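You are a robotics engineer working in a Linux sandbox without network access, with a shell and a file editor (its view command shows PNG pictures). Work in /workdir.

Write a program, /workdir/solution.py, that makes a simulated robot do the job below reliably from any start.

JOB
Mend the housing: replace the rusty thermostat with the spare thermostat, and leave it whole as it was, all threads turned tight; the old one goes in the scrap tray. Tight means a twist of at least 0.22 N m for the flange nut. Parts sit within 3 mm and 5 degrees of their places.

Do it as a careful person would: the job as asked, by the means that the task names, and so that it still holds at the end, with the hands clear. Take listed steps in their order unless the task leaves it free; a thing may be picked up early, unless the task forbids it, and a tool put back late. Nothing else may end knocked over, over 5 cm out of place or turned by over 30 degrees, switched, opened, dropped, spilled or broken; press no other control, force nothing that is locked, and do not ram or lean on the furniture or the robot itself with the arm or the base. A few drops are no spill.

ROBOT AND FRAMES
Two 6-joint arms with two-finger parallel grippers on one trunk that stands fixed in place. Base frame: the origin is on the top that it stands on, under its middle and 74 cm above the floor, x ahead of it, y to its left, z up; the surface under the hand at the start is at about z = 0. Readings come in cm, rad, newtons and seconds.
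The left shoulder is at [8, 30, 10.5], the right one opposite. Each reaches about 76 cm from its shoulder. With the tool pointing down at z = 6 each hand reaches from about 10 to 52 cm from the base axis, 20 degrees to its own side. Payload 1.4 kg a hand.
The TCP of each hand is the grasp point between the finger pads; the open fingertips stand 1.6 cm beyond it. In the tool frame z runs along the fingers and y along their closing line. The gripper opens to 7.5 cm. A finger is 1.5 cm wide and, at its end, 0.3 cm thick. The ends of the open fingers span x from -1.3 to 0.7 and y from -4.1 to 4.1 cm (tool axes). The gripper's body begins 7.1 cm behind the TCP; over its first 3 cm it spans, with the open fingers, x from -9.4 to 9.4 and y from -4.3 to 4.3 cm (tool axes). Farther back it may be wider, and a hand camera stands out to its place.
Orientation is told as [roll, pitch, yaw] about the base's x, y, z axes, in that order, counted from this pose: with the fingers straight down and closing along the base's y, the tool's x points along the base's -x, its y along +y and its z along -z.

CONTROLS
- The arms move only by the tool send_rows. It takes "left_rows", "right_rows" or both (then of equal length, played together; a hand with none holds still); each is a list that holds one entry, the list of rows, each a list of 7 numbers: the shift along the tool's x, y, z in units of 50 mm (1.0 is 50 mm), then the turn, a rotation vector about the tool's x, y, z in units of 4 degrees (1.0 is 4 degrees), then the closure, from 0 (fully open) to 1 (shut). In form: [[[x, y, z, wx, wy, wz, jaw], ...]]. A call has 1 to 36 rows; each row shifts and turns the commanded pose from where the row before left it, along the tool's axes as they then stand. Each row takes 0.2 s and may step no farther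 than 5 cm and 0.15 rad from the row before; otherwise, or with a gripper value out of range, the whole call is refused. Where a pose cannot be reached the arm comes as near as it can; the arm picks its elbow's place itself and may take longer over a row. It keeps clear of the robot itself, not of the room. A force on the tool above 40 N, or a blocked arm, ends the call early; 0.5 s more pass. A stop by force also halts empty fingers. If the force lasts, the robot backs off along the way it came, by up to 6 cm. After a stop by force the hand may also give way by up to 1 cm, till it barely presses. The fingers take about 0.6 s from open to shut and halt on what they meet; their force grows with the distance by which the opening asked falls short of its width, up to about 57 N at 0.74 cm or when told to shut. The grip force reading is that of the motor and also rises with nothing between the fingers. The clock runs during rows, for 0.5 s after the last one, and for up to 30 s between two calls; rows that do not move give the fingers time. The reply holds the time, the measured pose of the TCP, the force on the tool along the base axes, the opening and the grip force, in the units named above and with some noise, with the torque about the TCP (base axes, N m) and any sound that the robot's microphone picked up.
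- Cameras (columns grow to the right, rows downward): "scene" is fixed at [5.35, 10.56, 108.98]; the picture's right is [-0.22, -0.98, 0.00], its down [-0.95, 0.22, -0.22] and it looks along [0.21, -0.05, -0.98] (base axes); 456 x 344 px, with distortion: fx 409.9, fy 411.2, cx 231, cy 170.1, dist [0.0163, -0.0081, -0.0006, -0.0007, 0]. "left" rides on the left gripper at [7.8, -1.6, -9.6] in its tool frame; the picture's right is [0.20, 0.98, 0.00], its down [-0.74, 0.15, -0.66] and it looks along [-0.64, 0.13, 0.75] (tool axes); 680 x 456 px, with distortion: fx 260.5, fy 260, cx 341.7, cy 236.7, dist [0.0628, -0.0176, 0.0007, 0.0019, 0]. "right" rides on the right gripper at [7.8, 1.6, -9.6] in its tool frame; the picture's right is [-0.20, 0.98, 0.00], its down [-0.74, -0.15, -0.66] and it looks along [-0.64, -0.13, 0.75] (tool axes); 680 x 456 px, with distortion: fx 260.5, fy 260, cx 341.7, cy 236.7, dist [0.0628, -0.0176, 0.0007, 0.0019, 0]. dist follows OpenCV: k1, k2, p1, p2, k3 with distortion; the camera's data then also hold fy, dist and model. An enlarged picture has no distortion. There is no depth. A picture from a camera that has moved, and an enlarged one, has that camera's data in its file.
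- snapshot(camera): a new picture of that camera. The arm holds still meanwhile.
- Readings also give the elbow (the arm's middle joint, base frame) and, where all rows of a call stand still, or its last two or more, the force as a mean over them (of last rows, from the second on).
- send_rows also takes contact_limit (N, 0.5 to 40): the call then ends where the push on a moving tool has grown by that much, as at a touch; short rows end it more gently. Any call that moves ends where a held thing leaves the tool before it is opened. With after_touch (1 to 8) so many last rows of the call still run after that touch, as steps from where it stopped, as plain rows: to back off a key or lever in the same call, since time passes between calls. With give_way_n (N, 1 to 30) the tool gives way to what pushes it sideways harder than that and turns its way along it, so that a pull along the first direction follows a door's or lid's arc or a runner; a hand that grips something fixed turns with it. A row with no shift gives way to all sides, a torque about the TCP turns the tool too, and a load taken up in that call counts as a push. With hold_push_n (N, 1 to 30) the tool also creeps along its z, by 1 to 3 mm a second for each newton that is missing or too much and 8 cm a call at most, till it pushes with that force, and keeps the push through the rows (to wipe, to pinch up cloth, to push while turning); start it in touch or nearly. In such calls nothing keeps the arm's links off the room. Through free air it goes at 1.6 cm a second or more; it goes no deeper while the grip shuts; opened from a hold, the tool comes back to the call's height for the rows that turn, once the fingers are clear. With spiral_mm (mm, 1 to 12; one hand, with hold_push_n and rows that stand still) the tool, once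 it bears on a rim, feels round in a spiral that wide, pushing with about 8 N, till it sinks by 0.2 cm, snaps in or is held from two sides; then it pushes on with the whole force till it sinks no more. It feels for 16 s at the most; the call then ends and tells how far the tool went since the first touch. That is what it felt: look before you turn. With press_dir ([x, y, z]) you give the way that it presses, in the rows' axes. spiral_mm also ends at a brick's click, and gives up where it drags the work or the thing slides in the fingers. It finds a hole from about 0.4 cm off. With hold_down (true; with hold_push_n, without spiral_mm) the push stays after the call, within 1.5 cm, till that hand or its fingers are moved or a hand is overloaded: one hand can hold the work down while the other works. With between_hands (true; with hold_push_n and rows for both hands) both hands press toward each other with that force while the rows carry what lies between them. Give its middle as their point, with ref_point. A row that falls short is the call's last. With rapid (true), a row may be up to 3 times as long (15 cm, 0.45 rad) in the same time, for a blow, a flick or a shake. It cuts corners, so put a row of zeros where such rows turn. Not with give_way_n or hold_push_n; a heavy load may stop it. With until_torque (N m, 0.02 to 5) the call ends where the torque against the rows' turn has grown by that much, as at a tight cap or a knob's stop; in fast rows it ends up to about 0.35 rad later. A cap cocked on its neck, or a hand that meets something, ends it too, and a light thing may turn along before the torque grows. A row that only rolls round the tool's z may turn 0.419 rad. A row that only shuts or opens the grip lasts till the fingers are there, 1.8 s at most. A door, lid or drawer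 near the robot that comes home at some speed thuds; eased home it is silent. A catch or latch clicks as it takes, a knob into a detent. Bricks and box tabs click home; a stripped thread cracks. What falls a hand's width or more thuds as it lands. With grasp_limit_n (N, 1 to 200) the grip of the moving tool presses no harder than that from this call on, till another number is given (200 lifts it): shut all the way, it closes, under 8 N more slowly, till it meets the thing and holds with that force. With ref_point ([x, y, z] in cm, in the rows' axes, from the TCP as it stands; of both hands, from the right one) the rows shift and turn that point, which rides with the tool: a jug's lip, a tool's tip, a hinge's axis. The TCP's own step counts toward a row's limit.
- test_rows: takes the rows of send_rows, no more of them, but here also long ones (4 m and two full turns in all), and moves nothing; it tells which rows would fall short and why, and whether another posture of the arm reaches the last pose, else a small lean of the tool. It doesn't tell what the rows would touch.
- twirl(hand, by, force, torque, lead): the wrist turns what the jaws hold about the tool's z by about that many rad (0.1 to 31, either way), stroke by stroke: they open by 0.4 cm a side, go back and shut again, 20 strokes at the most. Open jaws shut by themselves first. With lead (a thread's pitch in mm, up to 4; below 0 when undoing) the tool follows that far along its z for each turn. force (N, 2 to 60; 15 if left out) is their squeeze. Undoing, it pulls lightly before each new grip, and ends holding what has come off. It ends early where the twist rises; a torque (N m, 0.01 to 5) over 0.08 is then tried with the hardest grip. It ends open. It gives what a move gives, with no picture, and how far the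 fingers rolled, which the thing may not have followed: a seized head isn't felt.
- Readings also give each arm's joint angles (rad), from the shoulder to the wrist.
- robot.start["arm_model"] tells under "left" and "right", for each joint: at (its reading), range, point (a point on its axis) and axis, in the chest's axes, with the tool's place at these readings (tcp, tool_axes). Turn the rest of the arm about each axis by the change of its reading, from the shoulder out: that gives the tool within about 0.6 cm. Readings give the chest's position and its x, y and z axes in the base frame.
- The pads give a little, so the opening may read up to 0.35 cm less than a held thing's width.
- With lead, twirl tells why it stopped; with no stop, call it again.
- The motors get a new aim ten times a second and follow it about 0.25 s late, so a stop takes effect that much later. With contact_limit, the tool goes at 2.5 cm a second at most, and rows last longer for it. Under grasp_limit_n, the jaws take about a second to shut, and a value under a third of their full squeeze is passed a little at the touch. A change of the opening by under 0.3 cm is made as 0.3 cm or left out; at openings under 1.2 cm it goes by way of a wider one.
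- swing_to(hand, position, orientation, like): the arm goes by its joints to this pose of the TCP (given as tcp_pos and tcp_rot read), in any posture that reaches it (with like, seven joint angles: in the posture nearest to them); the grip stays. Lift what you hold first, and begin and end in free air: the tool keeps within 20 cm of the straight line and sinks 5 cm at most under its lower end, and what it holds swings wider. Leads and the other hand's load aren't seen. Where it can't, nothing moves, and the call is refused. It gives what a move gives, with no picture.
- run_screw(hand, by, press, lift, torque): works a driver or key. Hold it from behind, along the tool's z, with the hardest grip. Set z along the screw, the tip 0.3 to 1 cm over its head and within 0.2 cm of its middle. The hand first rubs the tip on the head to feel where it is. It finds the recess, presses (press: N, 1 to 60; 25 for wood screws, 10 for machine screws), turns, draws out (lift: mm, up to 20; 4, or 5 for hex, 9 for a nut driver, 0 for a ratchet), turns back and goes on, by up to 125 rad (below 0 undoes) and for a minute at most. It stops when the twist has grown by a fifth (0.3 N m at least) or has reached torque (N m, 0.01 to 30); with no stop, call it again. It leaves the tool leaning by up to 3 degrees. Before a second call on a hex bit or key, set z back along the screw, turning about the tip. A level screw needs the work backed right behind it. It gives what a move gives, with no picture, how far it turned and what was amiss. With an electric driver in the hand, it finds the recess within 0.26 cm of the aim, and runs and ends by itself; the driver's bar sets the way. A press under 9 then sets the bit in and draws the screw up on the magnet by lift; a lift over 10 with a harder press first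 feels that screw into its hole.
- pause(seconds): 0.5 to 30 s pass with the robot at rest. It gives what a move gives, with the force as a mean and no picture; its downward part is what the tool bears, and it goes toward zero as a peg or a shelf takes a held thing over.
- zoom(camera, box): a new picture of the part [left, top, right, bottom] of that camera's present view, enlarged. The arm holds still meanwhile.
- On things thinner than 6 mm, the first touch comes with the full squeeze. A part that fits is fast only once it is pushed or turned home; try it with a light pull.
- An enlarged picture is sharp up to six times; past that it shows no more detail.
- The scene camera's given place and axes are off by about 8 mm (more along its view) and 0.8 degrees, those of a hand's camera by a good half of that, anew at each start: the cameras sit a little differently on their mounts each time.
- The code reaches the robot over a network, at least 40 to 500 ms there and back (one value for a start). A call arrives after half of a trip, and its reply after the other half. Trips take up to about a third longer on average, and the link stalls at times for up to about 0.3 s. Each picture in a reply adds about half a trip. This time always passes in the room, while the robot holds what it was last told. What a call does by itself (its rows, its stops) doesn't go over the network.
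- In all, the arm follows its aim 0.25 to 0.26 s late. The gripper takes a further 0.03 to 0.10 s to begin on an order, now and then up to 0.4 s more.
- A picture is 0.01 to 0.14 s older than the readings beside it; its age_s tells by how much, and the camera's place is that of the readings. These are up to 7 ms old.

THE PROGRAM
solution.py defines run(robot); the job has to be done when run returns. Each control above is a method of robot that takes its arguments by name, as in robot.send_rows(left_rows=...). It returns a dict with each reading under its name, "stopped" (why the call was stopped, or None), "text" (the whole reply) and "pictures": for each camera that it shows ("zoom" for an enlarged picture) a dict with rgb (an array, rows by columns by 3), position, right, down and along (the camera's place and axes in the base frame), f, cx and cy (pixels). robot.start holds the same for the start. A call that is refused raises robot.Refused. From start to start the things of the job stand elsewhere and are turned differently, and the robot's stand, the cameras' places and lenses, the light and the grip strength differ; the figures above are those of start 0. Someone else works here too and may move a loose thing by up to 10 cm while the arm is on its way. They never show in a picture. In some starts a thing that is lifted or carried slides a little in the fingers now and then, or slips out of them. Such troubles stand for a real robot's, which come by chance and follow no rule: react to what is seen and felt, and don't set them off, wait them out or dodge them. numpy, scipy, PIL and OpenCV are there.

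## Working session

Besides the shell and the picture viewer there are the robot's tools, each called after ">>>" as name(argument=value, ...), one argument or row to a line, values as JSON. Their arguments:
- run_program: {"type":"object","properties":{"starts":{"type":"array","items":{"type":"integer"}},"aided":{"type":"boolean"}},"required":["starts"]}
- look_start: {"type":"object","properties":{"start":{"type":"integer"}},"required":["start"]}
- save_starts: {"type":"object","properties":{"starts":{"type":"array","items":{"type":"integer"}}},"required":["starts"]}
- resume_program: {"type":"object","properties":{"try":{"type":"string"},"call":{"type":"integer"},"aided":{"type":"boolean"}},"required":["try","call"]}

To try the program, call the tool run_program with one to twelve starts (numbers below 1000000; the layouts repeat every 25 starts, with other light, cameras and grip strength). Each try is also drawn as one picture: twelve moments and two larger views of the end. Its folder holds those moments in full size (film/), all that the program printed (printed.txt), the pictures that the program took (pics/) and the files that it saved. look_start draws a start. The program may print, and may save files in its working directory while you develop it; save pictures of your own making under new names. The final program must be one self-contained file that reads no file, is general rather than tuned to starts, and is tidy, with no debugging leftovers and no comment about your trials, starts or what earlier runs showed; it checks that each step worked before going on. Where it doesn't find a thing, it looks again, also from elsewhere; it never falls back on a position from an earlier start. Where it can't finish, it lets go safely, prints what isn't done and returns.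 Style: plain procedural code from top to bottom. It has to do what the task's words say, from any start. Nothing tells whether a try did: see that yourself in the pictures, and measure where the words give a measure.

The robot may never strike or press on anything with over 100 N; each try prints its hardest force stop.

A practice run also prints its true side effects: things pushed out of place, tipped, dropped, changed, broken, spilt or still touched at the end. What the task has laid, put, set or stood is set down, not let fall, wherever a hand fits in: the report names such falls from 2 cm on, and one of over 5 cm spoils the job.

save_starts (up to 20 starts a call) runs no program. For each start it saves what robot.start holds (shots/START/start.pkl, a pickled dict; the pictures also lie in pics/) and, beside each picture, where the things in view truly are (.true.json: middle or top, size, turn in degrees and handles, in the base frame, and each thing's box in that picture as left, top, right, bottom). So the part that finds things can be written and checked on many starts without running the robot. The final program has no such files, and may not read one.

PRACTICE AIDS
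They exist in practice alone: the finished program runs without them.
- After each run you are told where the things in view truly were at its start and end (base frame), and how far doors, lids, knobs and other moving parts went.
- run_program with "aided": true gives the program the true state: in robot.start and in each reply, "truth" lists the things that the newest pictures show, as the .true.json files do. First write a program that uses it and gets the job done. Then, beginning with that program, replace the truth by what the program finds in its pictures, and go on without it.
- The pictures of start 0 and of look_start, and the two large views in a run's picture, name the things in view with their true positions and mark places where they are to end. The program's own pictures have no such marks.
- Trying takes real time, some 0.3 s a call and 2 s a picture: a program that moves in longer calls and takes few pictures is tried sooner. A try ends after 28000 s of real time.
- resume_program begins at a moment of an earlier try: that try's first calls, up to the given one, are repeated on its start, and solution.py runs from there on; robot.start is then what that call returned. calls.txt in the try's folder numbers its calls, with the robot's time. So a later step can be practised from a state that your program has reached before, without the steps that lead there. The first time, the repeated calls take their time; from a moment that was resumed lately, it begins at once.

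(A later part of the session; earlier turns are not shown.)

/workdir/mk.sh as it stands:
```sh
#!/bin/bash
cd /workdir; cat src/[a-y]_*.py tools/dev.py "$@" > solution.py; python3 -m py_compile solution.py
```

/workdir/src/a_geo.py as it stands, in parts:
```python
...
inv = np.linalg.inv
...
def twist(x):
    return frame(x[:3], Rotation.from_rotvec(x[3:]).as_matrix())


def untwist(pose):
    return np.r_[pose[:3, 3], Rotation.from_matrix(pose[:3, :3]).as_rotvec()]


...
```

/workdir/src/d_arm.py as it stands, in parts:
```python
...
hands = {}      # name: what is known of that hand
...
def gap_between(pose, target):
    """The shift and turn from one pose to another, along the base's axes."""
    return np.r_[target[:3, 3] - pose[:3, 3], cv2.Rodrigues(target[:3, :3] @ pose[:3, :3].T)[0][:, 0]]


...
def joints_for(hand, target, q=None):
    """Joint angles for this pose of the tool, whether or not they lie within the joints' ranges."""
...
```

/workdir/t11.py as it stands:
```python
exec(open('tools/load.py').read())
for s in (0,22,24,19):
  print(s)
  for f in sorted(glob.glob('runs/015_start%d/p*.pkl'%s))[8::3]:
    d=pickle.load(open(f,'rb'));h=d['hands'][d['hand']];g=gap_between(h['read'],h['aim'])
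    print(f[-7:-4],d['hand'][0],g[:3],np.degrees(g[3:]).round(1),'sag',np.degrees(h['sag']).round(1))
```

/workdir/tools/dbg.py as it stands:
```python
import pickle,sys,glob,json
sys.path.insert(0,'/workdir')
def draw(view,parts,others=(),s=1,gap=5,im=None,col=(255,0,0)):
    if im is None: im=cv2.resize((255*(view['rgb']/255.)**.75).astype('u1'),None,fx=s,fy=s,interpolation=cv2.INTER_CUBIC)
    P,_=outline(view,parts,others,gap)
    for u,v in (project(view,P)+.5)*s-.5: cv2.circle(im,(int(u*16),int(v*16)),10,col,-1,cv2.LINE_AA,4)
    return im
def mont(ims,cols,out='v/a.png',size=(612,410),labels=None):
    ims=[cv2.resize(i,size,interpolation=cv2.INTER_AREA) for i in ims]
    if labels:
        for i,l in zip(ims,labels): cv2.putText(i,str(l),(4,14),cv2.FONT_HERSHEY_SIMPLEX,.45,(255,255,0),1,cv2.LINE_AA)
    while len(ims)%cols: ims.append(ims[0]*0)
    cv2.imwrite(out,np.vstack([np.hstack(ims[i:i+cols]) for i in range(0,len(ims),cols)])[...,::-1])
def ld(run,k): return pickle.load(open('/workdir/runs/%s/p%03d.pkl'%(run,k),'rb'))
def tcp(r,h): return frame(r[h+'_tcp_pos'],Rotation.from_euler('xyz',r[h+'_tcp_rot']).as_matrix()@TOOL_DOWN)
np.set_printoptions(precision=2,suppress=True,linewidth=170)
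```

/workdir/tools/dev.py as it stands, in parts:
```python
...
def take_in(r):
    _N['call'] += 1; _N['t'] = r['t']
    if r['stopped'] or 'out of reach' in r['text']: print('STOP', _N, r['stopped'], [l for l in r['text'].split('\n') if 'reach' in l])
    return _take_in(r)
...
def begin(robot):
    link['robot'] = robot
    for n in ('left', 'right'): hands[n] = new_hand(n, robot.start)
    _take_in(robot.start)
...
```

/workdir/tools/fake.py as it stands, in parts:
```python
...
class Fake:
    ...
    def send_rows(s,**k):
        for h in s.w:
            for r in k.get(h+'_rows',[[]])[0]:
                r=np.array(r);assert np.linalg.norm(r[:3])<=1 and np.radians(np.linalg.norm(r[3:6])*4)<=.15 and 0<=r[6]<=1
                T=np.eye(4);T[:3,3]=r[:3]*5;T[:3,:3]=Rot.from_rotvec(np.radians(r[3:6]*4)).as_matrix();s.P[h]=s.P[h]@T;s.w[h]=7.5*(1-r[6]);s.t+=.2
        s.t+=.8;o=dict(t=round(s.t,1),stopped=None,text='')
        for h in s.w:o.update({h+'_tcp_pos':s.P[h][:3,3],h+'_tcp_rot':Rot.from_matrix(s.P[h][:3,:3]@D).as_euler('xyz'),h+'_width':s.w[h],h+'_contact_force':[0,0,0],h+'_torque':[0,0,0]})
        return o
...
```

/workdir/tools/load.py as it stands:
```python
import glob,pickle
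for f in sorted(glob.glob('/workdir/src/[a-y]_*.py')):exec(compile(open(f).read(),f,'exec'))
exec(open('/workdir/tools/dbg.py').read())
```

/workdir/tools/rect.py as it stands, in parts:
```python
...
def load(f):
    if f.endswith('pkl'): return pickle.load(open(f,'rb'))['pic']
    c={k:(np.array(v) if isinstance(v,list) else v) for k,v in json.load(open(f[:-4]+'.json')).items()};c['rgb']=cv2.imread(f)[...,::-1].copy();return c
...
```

```bash
cd /workdir && ls runs runs/015_start19 | head -60; head -c 3000 runs/015_start19/calls.txt; python3 t11.py | head -70
```

```text
runs:
002_start1
004_start0
005_start2
005_start22
006_start0
007_start0
008_start0
009_start0
009_start1
009_start11
009_start12
009_start21
009_start3
009_start5
009_start8
010_start0
011_start0
012_start0
013_start0
013_start1
013_start3
014_start0
015_start0
015_start19
015_start22
015_start24

runs/015_start19:
calls.txt
f001.jpg
f001b.jpg
f001c.jpg
f002.jpg
f002b.jpg
f002c.jpg
f003.jpg
f004.jpg
f005.jpg
f006.jpg
f007.jpg
f008.jpg
f009.jpg
f010.jpg
f011.jpg
f012.jpg
f013.jpg
f014.jpg
f015.jpg
f016.jpg
f017.jpg
f018.jpg
f019.jpg
f020.jpg
f021.jpg
f022.jpg
f023.jpg
f024.jpg
f025.jpg
f026.jpg
1 2.1 s send_rows
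2 3.1 s send_rows
3 3.2 s zoom
4 4.6 s send_rows
5 4.7 s zoom
6 6.1 s send_rows
7 6.2 s zoom
8 8.6 s send_rows
9 10.9 s send_rows
10 11.9 s send_rows
11 12.1 s zoom
12 13.4 s send_rows
13 13.8 s zoom
14 15.1 s send_rows
15 15.3 s zoom
16 17.5 s send_rows
17 21.0 s send_rows
18 21.1 s zoom
19 25.2 s send_rows
20 28.0 s send_rows
21 28.1 s zoom
22 31.2 s send_rows
23 35.3 s send_rows
24 38.5 s send_rows
25 38.7 s zoom
26 40.0 s send_rows
27 41.4 s send_rows
28 42.3 s send_rows
29 43.1 s send_rows
30 44.0 s send_rows
31 45.3 s send_rows
32 45.4 s zoom
33 45.9 s zoom
34 47.9 s send_rows
35 49.8 s send_rows
36 51.0 s send_rows
37 51.2 s zoom
38 51.6 s zoom
39 54.7 s send_rows
40 57.4 s send_rows
41 60.1 s send_rows
42 63.0 s send_rows
43 66.0 s send_rows
44 68.6 s send_rows
45 71.5 s send_rows
46 74.1 s send_rows
47 76.9 s send_rows
48 79.6 s send_rows
49 80.9 s send_rows
50 81.1 s zoom
51 81.6 s zoom
52 84.4 s send_rows
53 87.2 s send_rows
54 90.1 s send_rows
55 92.8 s send_rows
56 95.7 s send_rows
57 98.4 s send_rows
58 101.5 s send_rows
59 104.3 s send_rows
60 107.2 s send_rows
61 109.9 s send_rows
62 112.8 s send_rows
63 116.0 s send_rows
64 117.3 s send_rows
65 117.4 s zoom
66 117.9 s zoom
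67 120.9 s send_rows
68 123.6 s send_rows
69 126.5 s send_rows
70 129.1 s send_rows
71 132.0 s send_rows
72 135.0 s send_rows
73 137.9 s send_rows
74 140.5 s send_rows
75 143.2 s send_rows
76 145.9 s send_rows
77 148.7 s send_rows
78 151.4 s send_rows
79 152.6 s send_rows
80 152.8 s zoom
81 153.3 s zoom
82 156.4 s send_rows
83 159.1 s send_rows
84 161.9 s send_rows
85 164.6 s send_rows
86 167.3 s send_rows
87 170.1 s send_rows
88 172.7 s send_rows
89 175.4 s send_rows
90 178.4 s send_rows
91 181.0 s send_rows
92 183.7 s send_rows
93 186.4 s send_rows
94 187.6 s send_rows
95 187.8 s zoom
96 188.3 s zoom
97 191.3 s send_rows
98 194.0 s send_rows
99 196.9 s send_rows
100 199.5 s send_rows
101 202.2 s send_rows
102 204.9 s send_rows
103 207.9 s send_rows
104 210.6 s send_rows
105 213.4 s send_rows
106 216.1 s send_rows
107 218.8 s send_rows
108 221.4 s send_rows
109 222.7 s send_rows
110 222.8 s zoom
111 223.3 s zoom
112 226.3 s send_rows
113 228.9 s send_rows
114 231.7 s send_rows
115 234.4 s send_rows
116 237.2 s send_rows
117 239.9 s send_rows
118 242.8 s send_rows
119 245.4 s send_rows
120 248.1 s send_rows
121 250.9 s send_rows
122 253.8 s send_rows
123 256.5 s send_rows
124 257.7 s send_rows
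125 257.9 s zoom
126 258.3 s zoom
127 261.1 s send_rows
128 263.7 s send_rows
129 265.4 s send_rows
130 265.6 s zoom
131 269.4 s send_rows
132 270.3 s send_rows
133 270.4 s zoom
134 271.6 s send_rows
135 273.5 s send_rows
136 274.3 s send_rows
137 275.6 s send_rows
138 276.8 s send_rows
139 277.0 s zoom
140 280.1 s send_rows
141 280.9 s send_rows
142 283.1 s send_rows
143 289.0 s send_rows
144 289.9 s send_rows
145 290.7 s send_rows
146 291.6 s send_rows
147 292.5 s send_rows
148 293.4 s send_rows
149 294.2 s send_rows
150 294.4 s zoom
151 295.7 s send_r0
009 r [0.18 0.14 0.04] [-0.2 -0.3 -0.2] sag [0. 0. 0. 0. 0. 0.]
012 r [ 0.1  -0.03  0.15] [ 0.1 -0.4  0.3] sag [-0.2 -0.2  0.1  0.  -0.2 -0.3]
015 r [ 0.19 -0.03 -0.  ] [-0.2 -0.1 -1.2] sag [ 0.2 -0.1  0.  -0.   0.1  1.4]
018 r [ 0.48  0.25 -0.15] [-0.5 -0.  -0.7] sag [ 0.1  1.  -0.9 -0.   0.1  1.4]
021 r [ 0.49  0.28 -0.08] [-0.   0.2 -1. ] sag [ 0.4  0.8 -0.9 -0.   0.1  1.4]
024 r [ 0.85  0.57 -0.01] [-0.4  0.4 -1.2] sag [ 0.7  1.4 -1.4  0.3  0.4  1.4]
027 r [1.02 0.75 0.13] [ 0.2 -0.8 -1.1] sag [ 0.9  1.4 -1.4  0.2  0.   1.4]
030 r [ 0.86  0.08 -0.39] [-1.5  0.6 -1.8] sag [-0.7  1.4 -1.4  1.1  0.6  0.6]
033 r [ 0.59  0.22 -0.19] [-1.3  1.  -1.8] sag [-0.5  1.4 -1.4  1.4  0.7  0.8]
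036 r [ 0.5   0.23 -0.15] [-1.5  1.5 -1.6] sag [-0.4  1.4 -1.4  1.4  0.5  1.1]
039 r [ 0.46  0.2  -0.17] [-1.7  1.7 -1.8] sag [-0.6  1.4 -1.4  1.4  0.5  1. ]
042 r [-0.02  0.13 -0.11] [-0.1 -0.1 -0.1] sag [ 0.   0.2  0.  -0.2  0.   0.1]
045 r [ 0.01  0.15 -0.09] [-0.1 -0.  -0.2] sag [ 0.1  0.6 -0.8  0.1 -0.   0.1]
048 r [-0.04  0.05 -0.3 ] [-0.1 -0.1  0.2] sag [ 0.   0.5 -0.6  0.   0.   0.1]
051 r [ 0.26 -0.03  0.06] [ 0.  -0.7 -0.2] sag [ 0.2 -0.3  0.3 -0.4  0.1  0.2]
054 r [ 0.34 -0.01 -0.14] [-0.3 -0.4 -0.4] sag [ 0.1 -0.1  0.1 -0.5  0.3  0.4]
057 r [ 0.15  0.25 -0.18] [ 0.2 -0.3 -0.2] sag [ 0.1  0.4 -0.  -0.5  0.1  0.4]
060 r [0.09 0.15 0.28] [ 0.4 -0.5  0.2] sag [ 0.2  0.1 -0.1 -0.3  0.1  0.3]
063 r [-0.02  0.24 -0.05] [ 0.1 -0.2  0.5] sag [ 0.2  0.1 -0.1 -0.3  0.1  0.3]
066 r [ 0.31 -0.23 -0.19] [-0.4 -0.1  0.2] sag [-0.1  0.2 -0.2 -0.2  0.2 -0.1]
22
009 r [ 0.16  0.14 -0.22] [-0.1  0.2 -0.1] sag [0. 0. 0. 0. 0. 0.]
012 r [ 0.11 -0.    0.01] [-0.  -0.3  0.2] sag [-0.3 -0.3  0.  -0.1  0.2 -0. ]
015 r [ 0.04 -0.01  0.15] [-0.2 -0.1  0.1] sag [-0.2 -0.3  0.1 -0.1  0.1  0.1]
018 r [-0.15 -0.02  0.34] [-0.3 -0.   0.2] sag [-0.1 -0.4 -0.1  0.2  0.   0.3]
021 r [-0.13  0.02  0.4 ] [-0.4 -0.   0.1] sag [-0.1 -0.3 -0.3  0.4  0.2  0.3]
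024 r [-0.13 -0.05  0.21] [-0.3  0.   0. ] sag [ 0.1 -0.4 -0.5  0.7  0.2  0.3]
027 r [-0.18 -0.11  0.04] [-0.2  0.4 -0.1] sag [ 0.  -0.4 -0.4  0.6  0.2  0.3]
030 l [-0.2  -0.24 -0.13] [ 0.2  0.6 -0.6] sag [ 0.2  0.3 -0.5  0.1  0.1  0.2]
033 l [ 0.07 -0.08 -0.12] [ 0.3  0.1 -0.5] sag [-0.2  0.3 -0.6  0.3 -0.1  0.1]
036 l [-0.16 -0.07 -0.13] [ 0.3  0.4 -0.5] sag [ 0.1  0.2 -0.1 -0.  -0.2 -0.1]
039 l [-0.05 -0.14 -0.17] [ 0.2  0.3 -0.4] sag [ 0.2  0.2  0.  -0.1 -0.2 -0.1]
042 l [ 0.01 -0.22 -0.12] [ 0.1  0.1 -0.3] sag [ 0.2  0.6 -0.7  0.1 -0.   0.2]
045 l [ 0.1  -0.38 -0.14] [ 0.3 -0.  -0.4] sag [ 0.3  0.8 -1.2  0.3 -0.   0.3]
048 l [ 0.11 -0.18  0.25] [-0.3 -0.6 -0.2] sag [ 0.6  0.8 -0.5 -0.1 -0.   0.5]
051 r [-0.16 -0.05  0.5 ] [ 0.2 -0.2  0.1] sag [ 0.1 -0.6  0.1  0.3 -0.   0.2]
054 r [-0.33  0.12  0.35] [ 0.1  0.1 -0. ] sag [ 0.2 -0.4 -0.3  0.6 -0.   0.2]
057 r [-0.23 -0.04  0.48] [-0.  -0.1 -0.1] sag [ 0.3  0.3  0.  -0.6  0.   0.4]
060 r [-0.27 -0.07  0.45] [ 0.1 -0.3  0.1] sag [ 0.3 -0.5  0.   0.2  0.1  0.3]
063 r [-0.08 -0.21  0.54] [ 0.1 -0.2 -0.5] sag [ 0.3 -0.5  0.   0.2  0.1  0.3]
24
009 r [-0.09  0.16 -0.38] [-0.1  0.2 -0.1] sag [0. 0. 0. 0. 0. 0.]
012 r [-0.    0.03  0.08] [-0.1 -0.5  0.6] sag [ 0.  -0.1  0.2 -0.2  0.   0.1]
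015 r [-0.29  0.18  0.08] [-0.1  0.2  0.3] sag [-0.  -0.6  0.5  0.  -0.   0.2]
018 r [-0.48  0.33 -0.01] [0.3 0.1 0.4] sag [ 0.2 -1.   0.8  0.3 -0.1  0.6]
021 r [-0.64  0.35  0.1 ] [0.4 0.1 0.2] sag [ 0.4 -1.4  1.3  0.2 -0.2  1. ]
024 r [-0.77  0.42  0.16] [ 0.1 -0.7 -0.1] sag [ 0.3 -1.4  1.4 -0.2 -0.4  0.5]
027 r [-0.89  0.51  0.07] [ 0.2 -0.1 -0.4] sag [-0.  -1.4  1.4 -0.4 -0.3  0.4]
030 r [-0.87  0.22  0.05] [-0.1  0.2 -0.5] sag [ 1.3 -1.3  1.4 -0.3 -0.1  1.1]
033 r [-0.77  0.27  0.1 ] [-0.1  0.  -0.7] sag [ 1.2 -1.4  1.4 -0.3 -0.1  1.2]
036 r [-0.92  0.37  0.04] [-0.1 -0.  -0.4] sag [ 1.4 -1.4  1.4 -0.2 -0.1  1.4]
039 r [-0.97  0.19  0.18] [-0.1 -0.3 -0.7] sag [ 1.3 -1.4  1.4 -0.3 -0.1  1.4]
042 r [-1.16  0.12  0.22] [-0.1 -0.1 -0.6] sag [ 1.4 -1.4  1.4 -0.2  0.1  1.3]
045 r [-1.04  0.17  0.14] [ 0.2 -0.2 -0.3] sag [ 1.4 -1.4  1.4 -0.9  0.   1.4]
048 r [-1.02  0.22  0.61] [ 0.1 -0.9 -0.1] sag [ 1.4 -1.4  1.4 -0.8  0.4  1.4]
19
009 r [ 0.1   0.23 -0.08] [-0.1 -0.1 -0.2] sag [0. 0. 0. 0. 0. 0.]
012 r [-0.23  0.22  0.06] [-0.1  0.6  0.8] sag [ 0.  -0.2 -0.1  0.1 -0.   0.2]
015 r [-0.1   0.13  0.03] [-0.1  0.1  0.3] sag [-0.1 -0.1 -0.1  0.1  0.2  0.1]
018 r [ 0.05  0.15 -0.  ] [0.1 0.2 0.4] sag [-0.   0.4 -0.5  0.2  0.2  0.1]
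021 r [ 0.09  0.15 -0.04] [-0.3  0.3  0.7] sag [-0.1  0.4 -0.6  0.1  0.2  0.1]
024 r [ 0.36  0.14 -0.03] [-0.3  0.2  0.2] sag [-0.1  0.9 -1.2  0.2  0.1 -0.1]
027 r [0.41 0.25 0.05] [ 0.1 -0.2  0.2] sag [ 0.1  0.9 -1.   0.2 -0.   0.1]
030 r [ 1.04  1.   -1.1 ] [ 1.1  0.5 -0.2] sag [-0.2  1.4 -1.4 -1.4 -1.  -0.5]
033 r [ 0.56  0.1  -0.22] [-0.7  0.5 -0.2] sag [-0.3  1.4 -1.4  0.7 -0.3 -0.5]
036 r [ 0.46 -0.11 -0.21] [-1.8  1.4 -0.4] sag [-0.1  1.4 -1.4  1.4  0.1 -0.2]
039 r [ 0.44 -0.2  -0.24] [-2.4  1.8 -0.5] sag [-0.3  1.4 -1.4  1.4 -0.4 -0.2]
042 r [ 0.6  -0.02 -0.23] [-2.5  2.2 -0.4] sag [-0.4  1.4 -1.4  1.4 -0.2 -0.4]
045 r [ 0.45 -0.14 -0.28] [-3.2  3.  -0.5] sag [-0.3  1.4 -1.4  1.4 -0.4 -0.3]
```

```bash
cd /workdir && cat > x5.py <<'EOF'
def run(robot):
    begin(robot)
    h=hands['right']
    def S(rows,**k):
        return take_in(robot.send_rows(right_rows=[[list(map(float,r)) for r in rows]],**k))
    def P(tag,base):
        g=gap_between(base,h['read']);print(tag,np.round(g[:3],3).tolist(),np.degrees(g[3:]).round(2).tolist())
    S([[.5,0,0,0,0,0,0]]*3)
    S([[.1,0,0,0,0,0,0]]);b=h['read']
    S([[.004,0,0,0,0,0,0]]*36);P('A .72cm?',b)
    S([[0,0,0,0,0,1,0]]);b=h['read']
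    for i in range(2):S([[0,0,0,0,0,.004,0]]*36)
    P('B 1.15deg?',b)
    F=[[0,0,0,0,0,1.9,0]]*8;B=[[0,0,0,0,0,-1.9,0]]*8
    S(F);S(B);b=h['read']
    for i in range(6):
        S(F);S(B)
        if i%3==2:P('C plain',b)
    b=h['read']
    J=lambda R,j:[[0,0,0,0,0,0,j]]+[r[:6]+[j] for r in R]
    for i in range(6):
        S(J(F,1));S(J(B,.73))
        if i%3==2:P('D jaws',b)
    b=h['read']
    F=[[.0043,.0127,.0014,.0231,-.0157,1.8937,.73]]*8
    T=inv(twist(np.r_[np.array(F[0][:3])*5,np.radians(np.array(F[0][3:6])*4)]));u=untwist(T);B=[[*(u[:3]/5),*(np.degrees(u[3:])/4),.73]]*8
    S(F);S(B);b=h['read']
    for i in range(6):
        S(F);S(B)
        if i%3==2:P('E odd',b)
    b=h['read']
    for i in range(6):
        S(F+B)
        if i%3==2:P('F one call',b)
    b=h['read']
    for i in range(12):S([[0,0,0,0,0,0,.73]])
    P('G still',b)
EOF
./mk.sh x5.py
```

```text
(no output)
```

>>> run_program(
  starts=[0],
  aided=true,
)

```text
start 0: the program ran to its end; ended at 157 s after 64 calls; force stops 0; side effects: none; picture: runs/016_start0/film.png
truly, at the start (base frame, cm): spare thermostat middle [15.3, -3.8, 2.5], turned 83.0 degrees; green gasket middle [34.0, -11.0, 6.8], turned -90.0 degrees; outlet elbow middle [35.1, -11.0, 10.9], turned -90.0 degrees; flange nut middle [34.0, -6.7, 8.2], turned -90.0 degrees; flange nut middle [34.0, -15.3, 8.2], turned -90.0 degrees; scrap top [26.8, 20.5, 0.4], turned -83.0 degrees; gasket rest middle [26.0, -31.0, 0.6], turned -90.0 degrees; scrap tray middle [26.8, 20.5, 1.1], turned -83.0 degrees; bench spanner middle [41.5, 13.3, 1.4], turned -112.0 degrees; spanner rest middle [41.5, 13.3, 0.6], turned -112.0 degrees; leaflet middle [62.8, -19.5, 13.3], turned -100.0 degrees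; thermostat holder middle [29.0, 7.0, 1.7], turned -90.0 degrees
truly, at the end (base frame, cm): spare thermostat middle [15.3, -3.8, 2.5], turned 83.0 degrees; green gasket middle [34.0, -11.0, 6.8], turned -90.0 degrees; outlet elbow middle [35.1, -11.0, 10.9], turned -90.0 degrees; flange nut middle [34.0, -6.7, 8.2], turned -90.0 degrees; flange nut middle [34.0, -15.3, 8.2], turned -90.0 degrees; scrap top [26.8, 20.5, 0.4], turned -83.0 degrees; gasket rest middle [26.0, -31.0, 0.6], turned -90.0 degrees; scrap tray middle [26.8, 20.5, 1.1], turned -83.0 degrees; bench spanner middle [41.5, 13.3, 1.4], turned -112.0 degrees; spanner rest middle [41.5, 13.3, 0.6], turned -112.0 degrees; thermostat holder middle [29.0, 7.0, 1.7], turned -90.0 degrees; leaflet middle [62.8, -19.5, 13.3], turned -100.0 degrees
A .72cm? [-0.67, -0.09, 0.18] [0.0, -0.23, -0.06]
B 1.15deg? [-0.09, 0.08, -0.03] [-0.06, -0.11, -1.32]
C plain [-0.1, -0.09, -0.16] [0.07, 0.17, -0.12]
C plain [0.0, -0.06, -0.18] [0.06, -0.0, 0.34]
D jaws [-0.14, -0.02, 0.05] [-0.11, 0.07, 0.0]
D jaws [-0.11, 0.03, 0.07] [-0.04, 0.18, -0.46]
E odd [0.04, -0.12, -0.08] [-0.15, 0.3, -0.11]
E odd [-0.03, -0.23, -0.11] [-0.05, 0.12, -0.11]
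F one call [0.07, -0.06, 0.14] [0.09, -0.35, -0.0]
F one call [0.06, -0.17, 0.06] [-0.13, -0.22, 0.0]
G still [-0.01, 0.0, 0.0] [0.0, 0.06, 0.0]
```

```bash
cd /workdir && cat > t12.py <<'EOF'
exec(open('tools/load.py').read())
for s in (0,24,19,22):
  print(s)
  for k,f in enumerate(sorted(glob.glob('runs/015_start%d/p*.pkl'%s))[8::3]):
    d=pickle.load(open(f,'rb'));h=d['hands'][d['hand']];g=gap_between(h['read'],h['aim'])
    if k==0:print(np.degrees(h['ranges']).round(1).tolist())
    qa=joints_for(h,h['aim'],h['q'])
    print(f[-7:-4],d['hand'][0],'q',np.degrees(h['q']).round(1),'aim-q',np.degrees(qa-h['q']).round(1),h['pose'][:3,3],'F',h['force'],h['torque'])
EOF
python3 t12.py; grep -n "STOP" runs/015_start*/printed.txt | head -20
```

```text
0
[[-148.0, 173.0], [-88.0, 118.0], [2.0, 175.0], [-88.0, 88.0], [2.0, 178.0], [-118.0, 118.0]]
009 r q [20.7 11.8 94.2 73.7 89.9 69. ] aim-q [ 0.2  0.3 -0.5 -0.   0.3  0.4] [ 34.08 -15.54  11.28] F [-2.  -1.2 -1.5] [0.01 0.03 0.06]
012 r q [21.6 13.9 95.  70.3 89.6 54.9] aim-q [-0.1 -0.2 -0.2 -0.1  0.  -0.3] [ 34.16 -15.43   9.83] F [3.9 0.9 1.4] [0.04 0.04 0.02]
015 r q [21.6 14.  94.9 70.3 89.8 55.4] aim-q [-0.1  0.2 -0.3  0.1  0.2  1. ] [ 34.2  -15.34   9.82] F [-2.4  0.1 -1.4] [ 0.03  0.01 -0.02]
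018 r q [21.6 14.  94.4 71.2 89.5 55.5] aim-q [ 0.3  1.2 -1.3  0.2  0.5  1. ] [ 34.08 -15.36  10.06] F [-1.2  0.2 -0.2] [ 0.02 -0.03 -0.04]
021 r q [21.7 13.7 94.3 71.3 89.7 55.4] aim-q [ 0.   1.3 -1.4  0.3 -0.1  1. ] [ 34.1  -15.41  10.22] F [0.3 0.1 0.3] [0.01 0.03 0.  ]
024 r q [21.6 13.1 95.  71.3 89.8 55.2] aim-q [ 0.4  2.5 -3.1  1.1  0.2  1.6] [ 33.75 -15.48  10.32] F [-2.2 -2.  -1.1] [ 0.02 -0.07  0.04]
027 r q [  6.7   8.9 117.7  52.9  89.3  39.3] aim-q [ 1.   1.3 -1.9 -0.2 -0.   2.2] [ 31.9  -24.25   2.78] F [2.4 0.9 0.3] [-0.04  0.02 -0.01]
030 r q [ 42.3  29.3  73.6  76.5  89.8 -24.1] aim-q [-0.6  3.5 -4.2  2.2  0.7  1.2] [33.66 -7.    9.77] F [3.1 4.  1.8] [-0.04  0.05  0.08]
033 r q [ 42.3  29.4  73.7  76.4  90.4 -24.1] aim-q [-0.4  3.4 -4.5  2.7  0.3  1.4] [33.87 -7.07  9.65] F [2.5 1.6 1.3] [-0.04  0.09  0.09]
036 r q [ 42.4  28.6  74.2  76.1  90.3 -23.7] aim-q [-0.3  3.7 -5.   3.4  0.2  1.3] [33.76 -7.04  9.87] F [-0.6  1.   0.5] [-0.09  0.04  0.06]
039 r q [ 42.2  28.3  74.3  75.9  90.4 -24. ] aim-q [-0.4  3.9 -5.3  3.7  0.1  1.5] [33.93 -7.09 10.04] F [-6.2 -3.8 -3.1] [ 0.05 -0.07  0.05]
042 r q [ 42.3  30.7  70.3  78.5  90.2 -23.7] aim-q [ 0.2  0.2 -0.1 -0.1  0.2  0.3] [34.22 -6.66 10.29] F [ 0.4 -0.3 -0.3] [0.02 0.06 0.08]
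045 r q [ 42.2  31.2  69.1  78.7  90.  -23.9] aim-q [ 0.2  0.4 -0.4  0.1  0.1  0.3] [34.31 -6.48 10.41] F [-3.6 -3.2 -2.7] [0.08 0.   0.03]
048 r q [ 60.2   4.8 121.   53.4  89.7 -65.7] aim-q [ 0.2  0.3  0.4 -0.7  0.2  0.1] [ 21.92 -10.14   3.06] F [-0.8  0.8  0.6] [-0.02  0.04 -0.04]
051 r q [31.5 22.3 79.1 77.9 89.4 24.8] aim-q [-0.1 -0.1 -0.1 -0.4  0.3  0.1] [ 33.78 -10.95  11.84] F [ 0.5 -0.3  0.4] [ 0.01 -0.03 -0.04]
054 r q [31.  22.7 83.7 73.  89.6 24.9] aim-q [-0.1  0.4 -0.3 -0.3  0.5  0.3] [ 33.88 -11.04   9.64] F [1.1 0.8 0.9] [-0.01  0.06  0.03]
057 r q [ 31.  -22.  141.9  59.7  89.4  24.7] aim-q [ 0.4  0.4  0.1 -0.9  0.   0.7] [ 15.91 -22.     3.86] F [-1.9 -1.5 -3.9] [-0.03 -0.05  0.09]
060 r q [31.5 23.  77.2 79.5 90.1 25.1] aim-q [ 0.1 -0.2 -0.5  0.  -0.1 -0.1] [ 33.89 -10.89  12.33] F [-1.7 -1.4 -1.2] [ 0.03 -0.01  0.  ]
063 r q [ 37.6  23.9  75.6  80.3  89.8 -28.7] aim-q [ 0.4  0.   0.1 -0.3  0.  -0.1] [ 33.94 -11.1   12.5 ] F [-0.3 -0.9  0.5] [-0.01  0.07 -0.04]
066 r q [28.2 31.5 64.1 83.8 89.8 22. ] aim-q [-0.3  0.5 -0.4 -0.   0.3 -0.5] [ 37.94 -10.92  12.57] F [-0.4  0.3  0. ] [0.02 0.02 0.  ]
24
[[-148.0, 173.0], [-88.0, 118.0], [2.0, 175.0], [-88.0, 88.0], [2.0, 178.0], [-118.0, 118.0]]
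009 r q [  0.4   6.3 100.4  74.3  91.   69.4] aim-q [ 0.4  0.1  0.8 -0.6  0.1  0.4] [ 34.16 -25.55  11.57] F [-0.2 -0.2  1.7] [-0.02  0.01  0.06]
012 r q [  2.3   9.3 101.2  70.5  91.   56.7] aim-q [ 0.2 -0.4  0.3 -0.3  0.1 -0.4] [ 34.27 -25.42   9.75] F [ 2.2 -0.6  0.1] [ 0.02  0.05 -0.03]
015 r q [  2.1   9.1 101.2  70.7  91.   56.2] aim-q [ 0.4 -0.4  0.3  0.3  0.1  0.2] [ 34.22 -25.61   9.84] F [-1.6  1.  -0.9] [ 0.03 -0.04 -0.03]
018 r q [  2.2   9.1 100.3  71.9  91.   56.6] aim-q [ 0.5 -0.8  1.  -0.1 -0.3  0.2] [ 34.13 -25.55  10.26] F [-1.7  0.  -1.3] [ 0.01 -0.06 -0.04]
021 r q [  2.5   9.1 100.2  72.   91.1  56.8] aim-q [ 0.5 -1.2  1.3  0.1 -0.4  0.3] [ 34.14 -25.38  10.32] F [-2.9 -0.7 -1.5] [-0.02 -0.02  0.  ]
024 r q [ 2.   9.7 99.2 72.6 90.9 56.2] aim-q [ 0.8 -2.3  2.3 -0.6 -0.1  0.9] [ 34.32 -25.51  10.42] F [ 1.3 -1.1  0.7] [0.   0.01 0.  ]
027 r q [-17.6  12.9 113.1  55.4  91.8  36.5] aim-q [ 0.2 -2.1  2.5 -0.3 -0.2  0.6] [ 32.51 -36.31   2.85] F [-1.3  0.5 -0.7] [ 0.01 -0.03  0.03]
030 r q [ 30.   17.6  90.7  72.5  91.3 -28.2] aim-q [ 1.  -1.2  1.5 -0.1 -0.   1.5] [ 34.2  -16.45   9.72] F [-2.1 -1.4 -1.4] [ 0.01 -0.04  0.06]
033 r q [ 29.8  17.3  91.   72.5  91.2 -28.3] aim-q [ 1.  -1.   1.1  0.   0.1  1.7] [ 34.1  -16.52   9.8 ] F [-1.7  0.  -0.4] [-0.04  0.03  0.07]
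036 r q [ 29.6  17.5  89.9  73.4  91.3 -28.1] aim-q [ 1.3 -1.3  1.7 -0.3  0.   1.6] [ 34.17 -16.46  10.1 ] F [-5.7 -1.8 -2.5] [-0.01 -0.13  0.07]
039 r q [ 29.8  18.   89.4  73.8  91.  -28.2] aim-q [ 1.1 -1.8  1.9 -0.3  0.2  1.8] [ 34.16 -16.34  10.06] F [2.4 2.5 1. ] [-0.08  0.03  0.06]
042 r q [ 29.8  18.2  88.5  74.3  91.2 -28.3] aim-q [ 1.1 -2.1  2.2 -0.1  0.1  1.7] [ 34.44 -16.3   10.31] F [2.6 2.2 0.9] [-0.03  0.01  0.02]
045 r q [ 29.8  18.2  88.2  74.2  91.5 -27.8] aim-q [ 1.  -2.1  2.4 -0.5 -0.1  1.3] [ 34.53 -16.26  10.49] F [-0.5 -0.7  1.5] [-0.05  0.03  0.07]
048 r q [ 45.7  30.7  84.7  64.   90.8 -72.1] aim-q [ 1.5 -2.1  1.8 -0.4  0.6  1.6] [36.52 -4.65  4.06] F [ 5.2  4.2 -1.3] [0.03 0.01 0.03]
19
[[-148.0, 173.0], [-88.0, 118.0], [2.0, 175.0], [-88.0, 88.0], [2.0, 178.0], [-118.0, 118.0]]
009 r q [27.6 17.7 86.5 75.2 88.3 69.1] aim-q [ 0.3  0.4 -0.4 -0.   0.1  0.5] [ 34.14 -10.51  11.42] F [3.8 1.3 0.6] [-0.05  0.07  0.01]
012 r q [28.4 20.  87.1 72.1 88.3 55.4] aim-q [ 0.5  0.4 -0.7  0.8 -0.1 -0.3] [ 34.29 -10.47   9.78] F [-1.1 -0.4 -0.7] [ 0.01 -0.03 -0.04]
015 r q [28.4 20.4 86.4 72.9 88.3 55. ] aim-q [ 0.3  0.1 -0.2  0.2  0.  -0. ] [ 34.23 -10.44   9.85] F [-5.7 -2.1 -1.9] [-0.01 -0.15 -0.09]
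018 r q [28.6 20.5 85.7 73.5 88.5 55.3] aim-q [ 0.1  0.5 -0.6  0.3 -0.2 -0.3] [ 34.21 -10.42  10.08] F [ 0.9 -0.5 -0.5] [ 0.   -0.03  0.02]
021 r q [28.4 20.2 85.9 73.2 88.6 55.5] aim-q [ 0.2  0.9 -1.1  0.7  0.1 -0.4] [ 34.29 -10.48  10.17] F [ 0.   0.2 -0.3] [ 0.05 -0.03 -0.01]
024 r q [28.6 20.3 85.3 74.  88.4 55. ] aim-q [ 0.   1.2 -1.6  0.7  0.2 -0.2] [ 34.22 -10.39  10.41] F [-4.9 -1.6 -2.1] [ 0.09 -0.03 -0.05]
027 r q [ 13.4  16.2 108.8  54.3  88.6  40.5] aim-q [ 0.3  0.8 -1.1  0.2 -0.   0.1] [ 34.4  -20.23   2.71] F [ 3.   0.7 -0.3] [-0.02  0.04  0.  ]
030 r q [ 49.6  35.8  62.   80.8  88.8 -41.8] aim-q [-0.6  3.4 -3.1 -0.7 -1.1 -0.3] [33.66 -1.62 10.19] F [2.1 1.2 3.7] [-0.14  0.05 -0.01]
033 r q [ 49.3  36.8  61.9  80.4  88.5 -41.9] aim-q [-0.4  2.4 -3.3  1.8  0.1 -0.2] [33.91 -1.49  9.47] F [-2.1 -2.6 -1.4] [ 0.02 -0.06  0.06]
036 r q [ 49.6  35.7  63.   80.1  88.7 -41.6] aim-q [-0.6  3.4 -4.8  3.7  0.1 -0.2] [33.63 -1.58  9.83] F [-2.  -3.  -1.2] [ 0.08 -0.01  0.06]
039 r q [ 49.4  35.   63.7  79.5  88.2 -41.7] aim-q [-0.6  4.1 -5.7  4.6  0.2 -0.1] [33.7  -1.53  9.95] F [-2.3 -2.8 -1.2] [ 0.1  -0.06  0.07]
042 r q [ 49.3  34.   64.7  79.2  88.6 -41.6] aim-q [-0.6  5.1 -7.4  5.6  0.  -0.3] [33.58 -1.73 10.19] F [5.4 4.6 2.3] [0.04 0.05 0.05]
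045 r q [ 49.7  33.3  65.5  78.   88.6 -41.6] aim-q [-0.7  5.9 -8.4  6.9 -0.3 -0.2] [33.66 -1.51 10.33] F [-0.4 -0.8 -1. ] [ 0.14 -0.02  0.06]
048 r q [ 49.4  33.6  65.5  81.1  88.1 -42. ] aim-q [-1.9  5.6 -8.5  3.8  2.5 -0.9] [32.63 -2.42 10.25] F [4.7 6.6 3.2] [-0.06  0.15  0.19]
051 r q [36.2 26.8 73.4 80.1 88.4 33.5] aim-q [-0.6  5.  -7.4  3.3  1.  -1.1] [32.83 -6.74 11.61] F [-0.9  1.1 -1.1] [-0.03 -0.02  0.02]
22
[[-148.0, 173.0], [-88.0, 118.0], [2.0, 175.0], [-88.0, 88.0], [2.0, 178.0], [-118.0, 118.0]]
009 r q [34.7 23.6 77.  76.3 86.6 69.8] aim-q [ 0.   0.7 -0.5 -0.  -0.   0.1] [34.08 -5.37 11.55] F [-4.3 -3.7 -2.3] [0.04 0.01 0.06]
012 r q [35.4 25.8 78.2 73.3 86.6 55.7] aim-q [-0.   0.  -0.1 -0.1  0.2 -0.2] [34.23 -5.5   9.82] F [-2.6 -1.8 -1.9] [ 0.02  0.01 -0.01]
015 r q [35.4 25.6 78.5 72.9 86.6 55.7] aim-q [ 0.1  0.1 -0.6  0.5  0.2 -0.1] [34.23 -5.44  9.76] F [ 0.   0.1 -1. ] [ 0.03  0.06 -0.03]
018 r q [35.3 25.8 77.8 73.4 86.5 55.8] aim-q [ 0.2 -0.1 -0.6  0.9  0.3  0. ] [34.32 -5.39  9.98] F [0.1 0.8 0.1] [ 0.    0.01 -0.02]
021 r q [35.3 25.7 77.7 73.5 86.5 55.8] aim-q [ 0.3  0.  -1.   1.2  0.4  0.1] [34.3  -5.42 10.07] F [-0.3 -0.3  0.4] [-0.03 -0.01 -0.02]
024 r q [35.6 25.8 76.7 74.6 86.7 55.8] aim-q [ 0.1 -0.1 -0.3  0.6  0.2  0.1] [34.23 -5.33 10.46] F [1.3 1.3 0.6] [0.   0.03 0.01]
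027 r q [ 20.7  16.6 106.6  53.3  87.   41.5] aim-q [-0.  -0.1  0.   0.5  0.1  0. ] [ 34.27 -16.04   3.03] F [ 0.7 -0.2  0.2] [0.02 0.01 0.01]
030 l q [37.8 32.7 68.5 79.5 90.2 55.6] aim-q [ 0.4  0.7 -0.6  0.5 -0.2 -0.2] [34.34  3.37  9.76] F [-2.2  3.3 -1.3] [-0.01 -0.04  0.03]
033 l q [37.7 32.7 68.3 80.3 89.8 55.7] aim-q [ 0.1  0.6 -0.6  0.2  0.2 -0.4] [34.2   3.46  9.86] F [-0.1 -0.4  0.4] [-0.02  0.06  0.03]
036 l q [38.1 32.7 68.1 80.1 90.  55.7] aim-q [ 0.2  0.4 -0.3  0.4 -0.  -0.3] [34.23  3.25  9.91] F [-2.9  1.7 -1.8] [-0.03 -0.03  0.07]
039 l q [38.4 32.6 68.  80.6 90.2 55.6] aim-q [ 0.2  0.5 -0.4  0.2 -0.  -0.2] [34.05  3.29 10.01] F [-5.6  4.3 -1.8] [-0.03 -0.05  0.03]
042 l q [38.3 32.9 66.8 81.4 90.6 55.7] aim-q [ 0.3  0.5 -0.5  0.1  0.  -0. ] [34.25  3.34 10.31] F [-4.3  4.4 -3.1] [-0.06 -0.04  0.09]
045 l q [38.1 32.6 66.9 81.4 90.3 55.7] aim-q [ 0.5  1.1 -1.5  0.5  0.3  0. ] [34.2   3.38 10.46] F [-5.1  3.4 -1.6] [ 0.03 -0.04  0.05]
048 l q [ 18.2  16.6 105.5  60.1  90.8  96. ] aim-q [ 0.2 -0.4 -0.1 -0.2 -0.1 -0.1] [36.16 16.09  3.66] F [ 1.4 -0.6 -2.5] [ 0.02 -0.09  0.03]
051 r q [41.4 35.2 64.2 77.8 86.2 43.7] aim-q [ 0.1 -0.6 -0.2  0.5 -0.1  0. ] [34.03 -1.02  9.59] F [7.2 6.8 2.6] [-0.05  0.07 -0.01]
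054 r q [71.7 38.1 72.5 66.1 87.  73.9] aim-q [ 0.4 -0.2 -0.5  0.6 -0.1  0.4] [16.07 11.87  3.66] F [ 0.4 -0.1 -0.6] [-0.04  0.05 -0.01]
057 r q [71.9 38.3 69.5 68.2 86.1 73.8] aim-q [ 0.3 -0.4 -0.4  0.8  0.1  0.4] [15.73 12.25  4.92] F [-0.2 -3.1 -1.3] [ 0.04 -0.02  0.01]
060 r q [ 47.2  35.3  56.4  80.8  86.6 -10.8] aim-q [ 0.3 -0.8  0.2  0.3  0.2  0.1] [34.06 -0.75 12.59] F [-3.5 -2.2 -1.7] [ 0.04 -0.04 -0.04]
063 r q [40.2 28.4 68.2 80.  86.9 82.3] aim-q [-0.1 -0.7 -0.2  0.7  0.   0.3] [33.79 -0.82 12.37] F [4.5 3.5 1.1] [0.   0.03 0.03]
runs/015_start0/printed.txt:130:STOP {'fit': 37, 'pic': 41, 'call': 488, 't': 687.8} stopped in row 1 (right hand): the force on the tool passed its limit at 40 N (the readings are from after the stop); the commanded pose is now the measured one []
```

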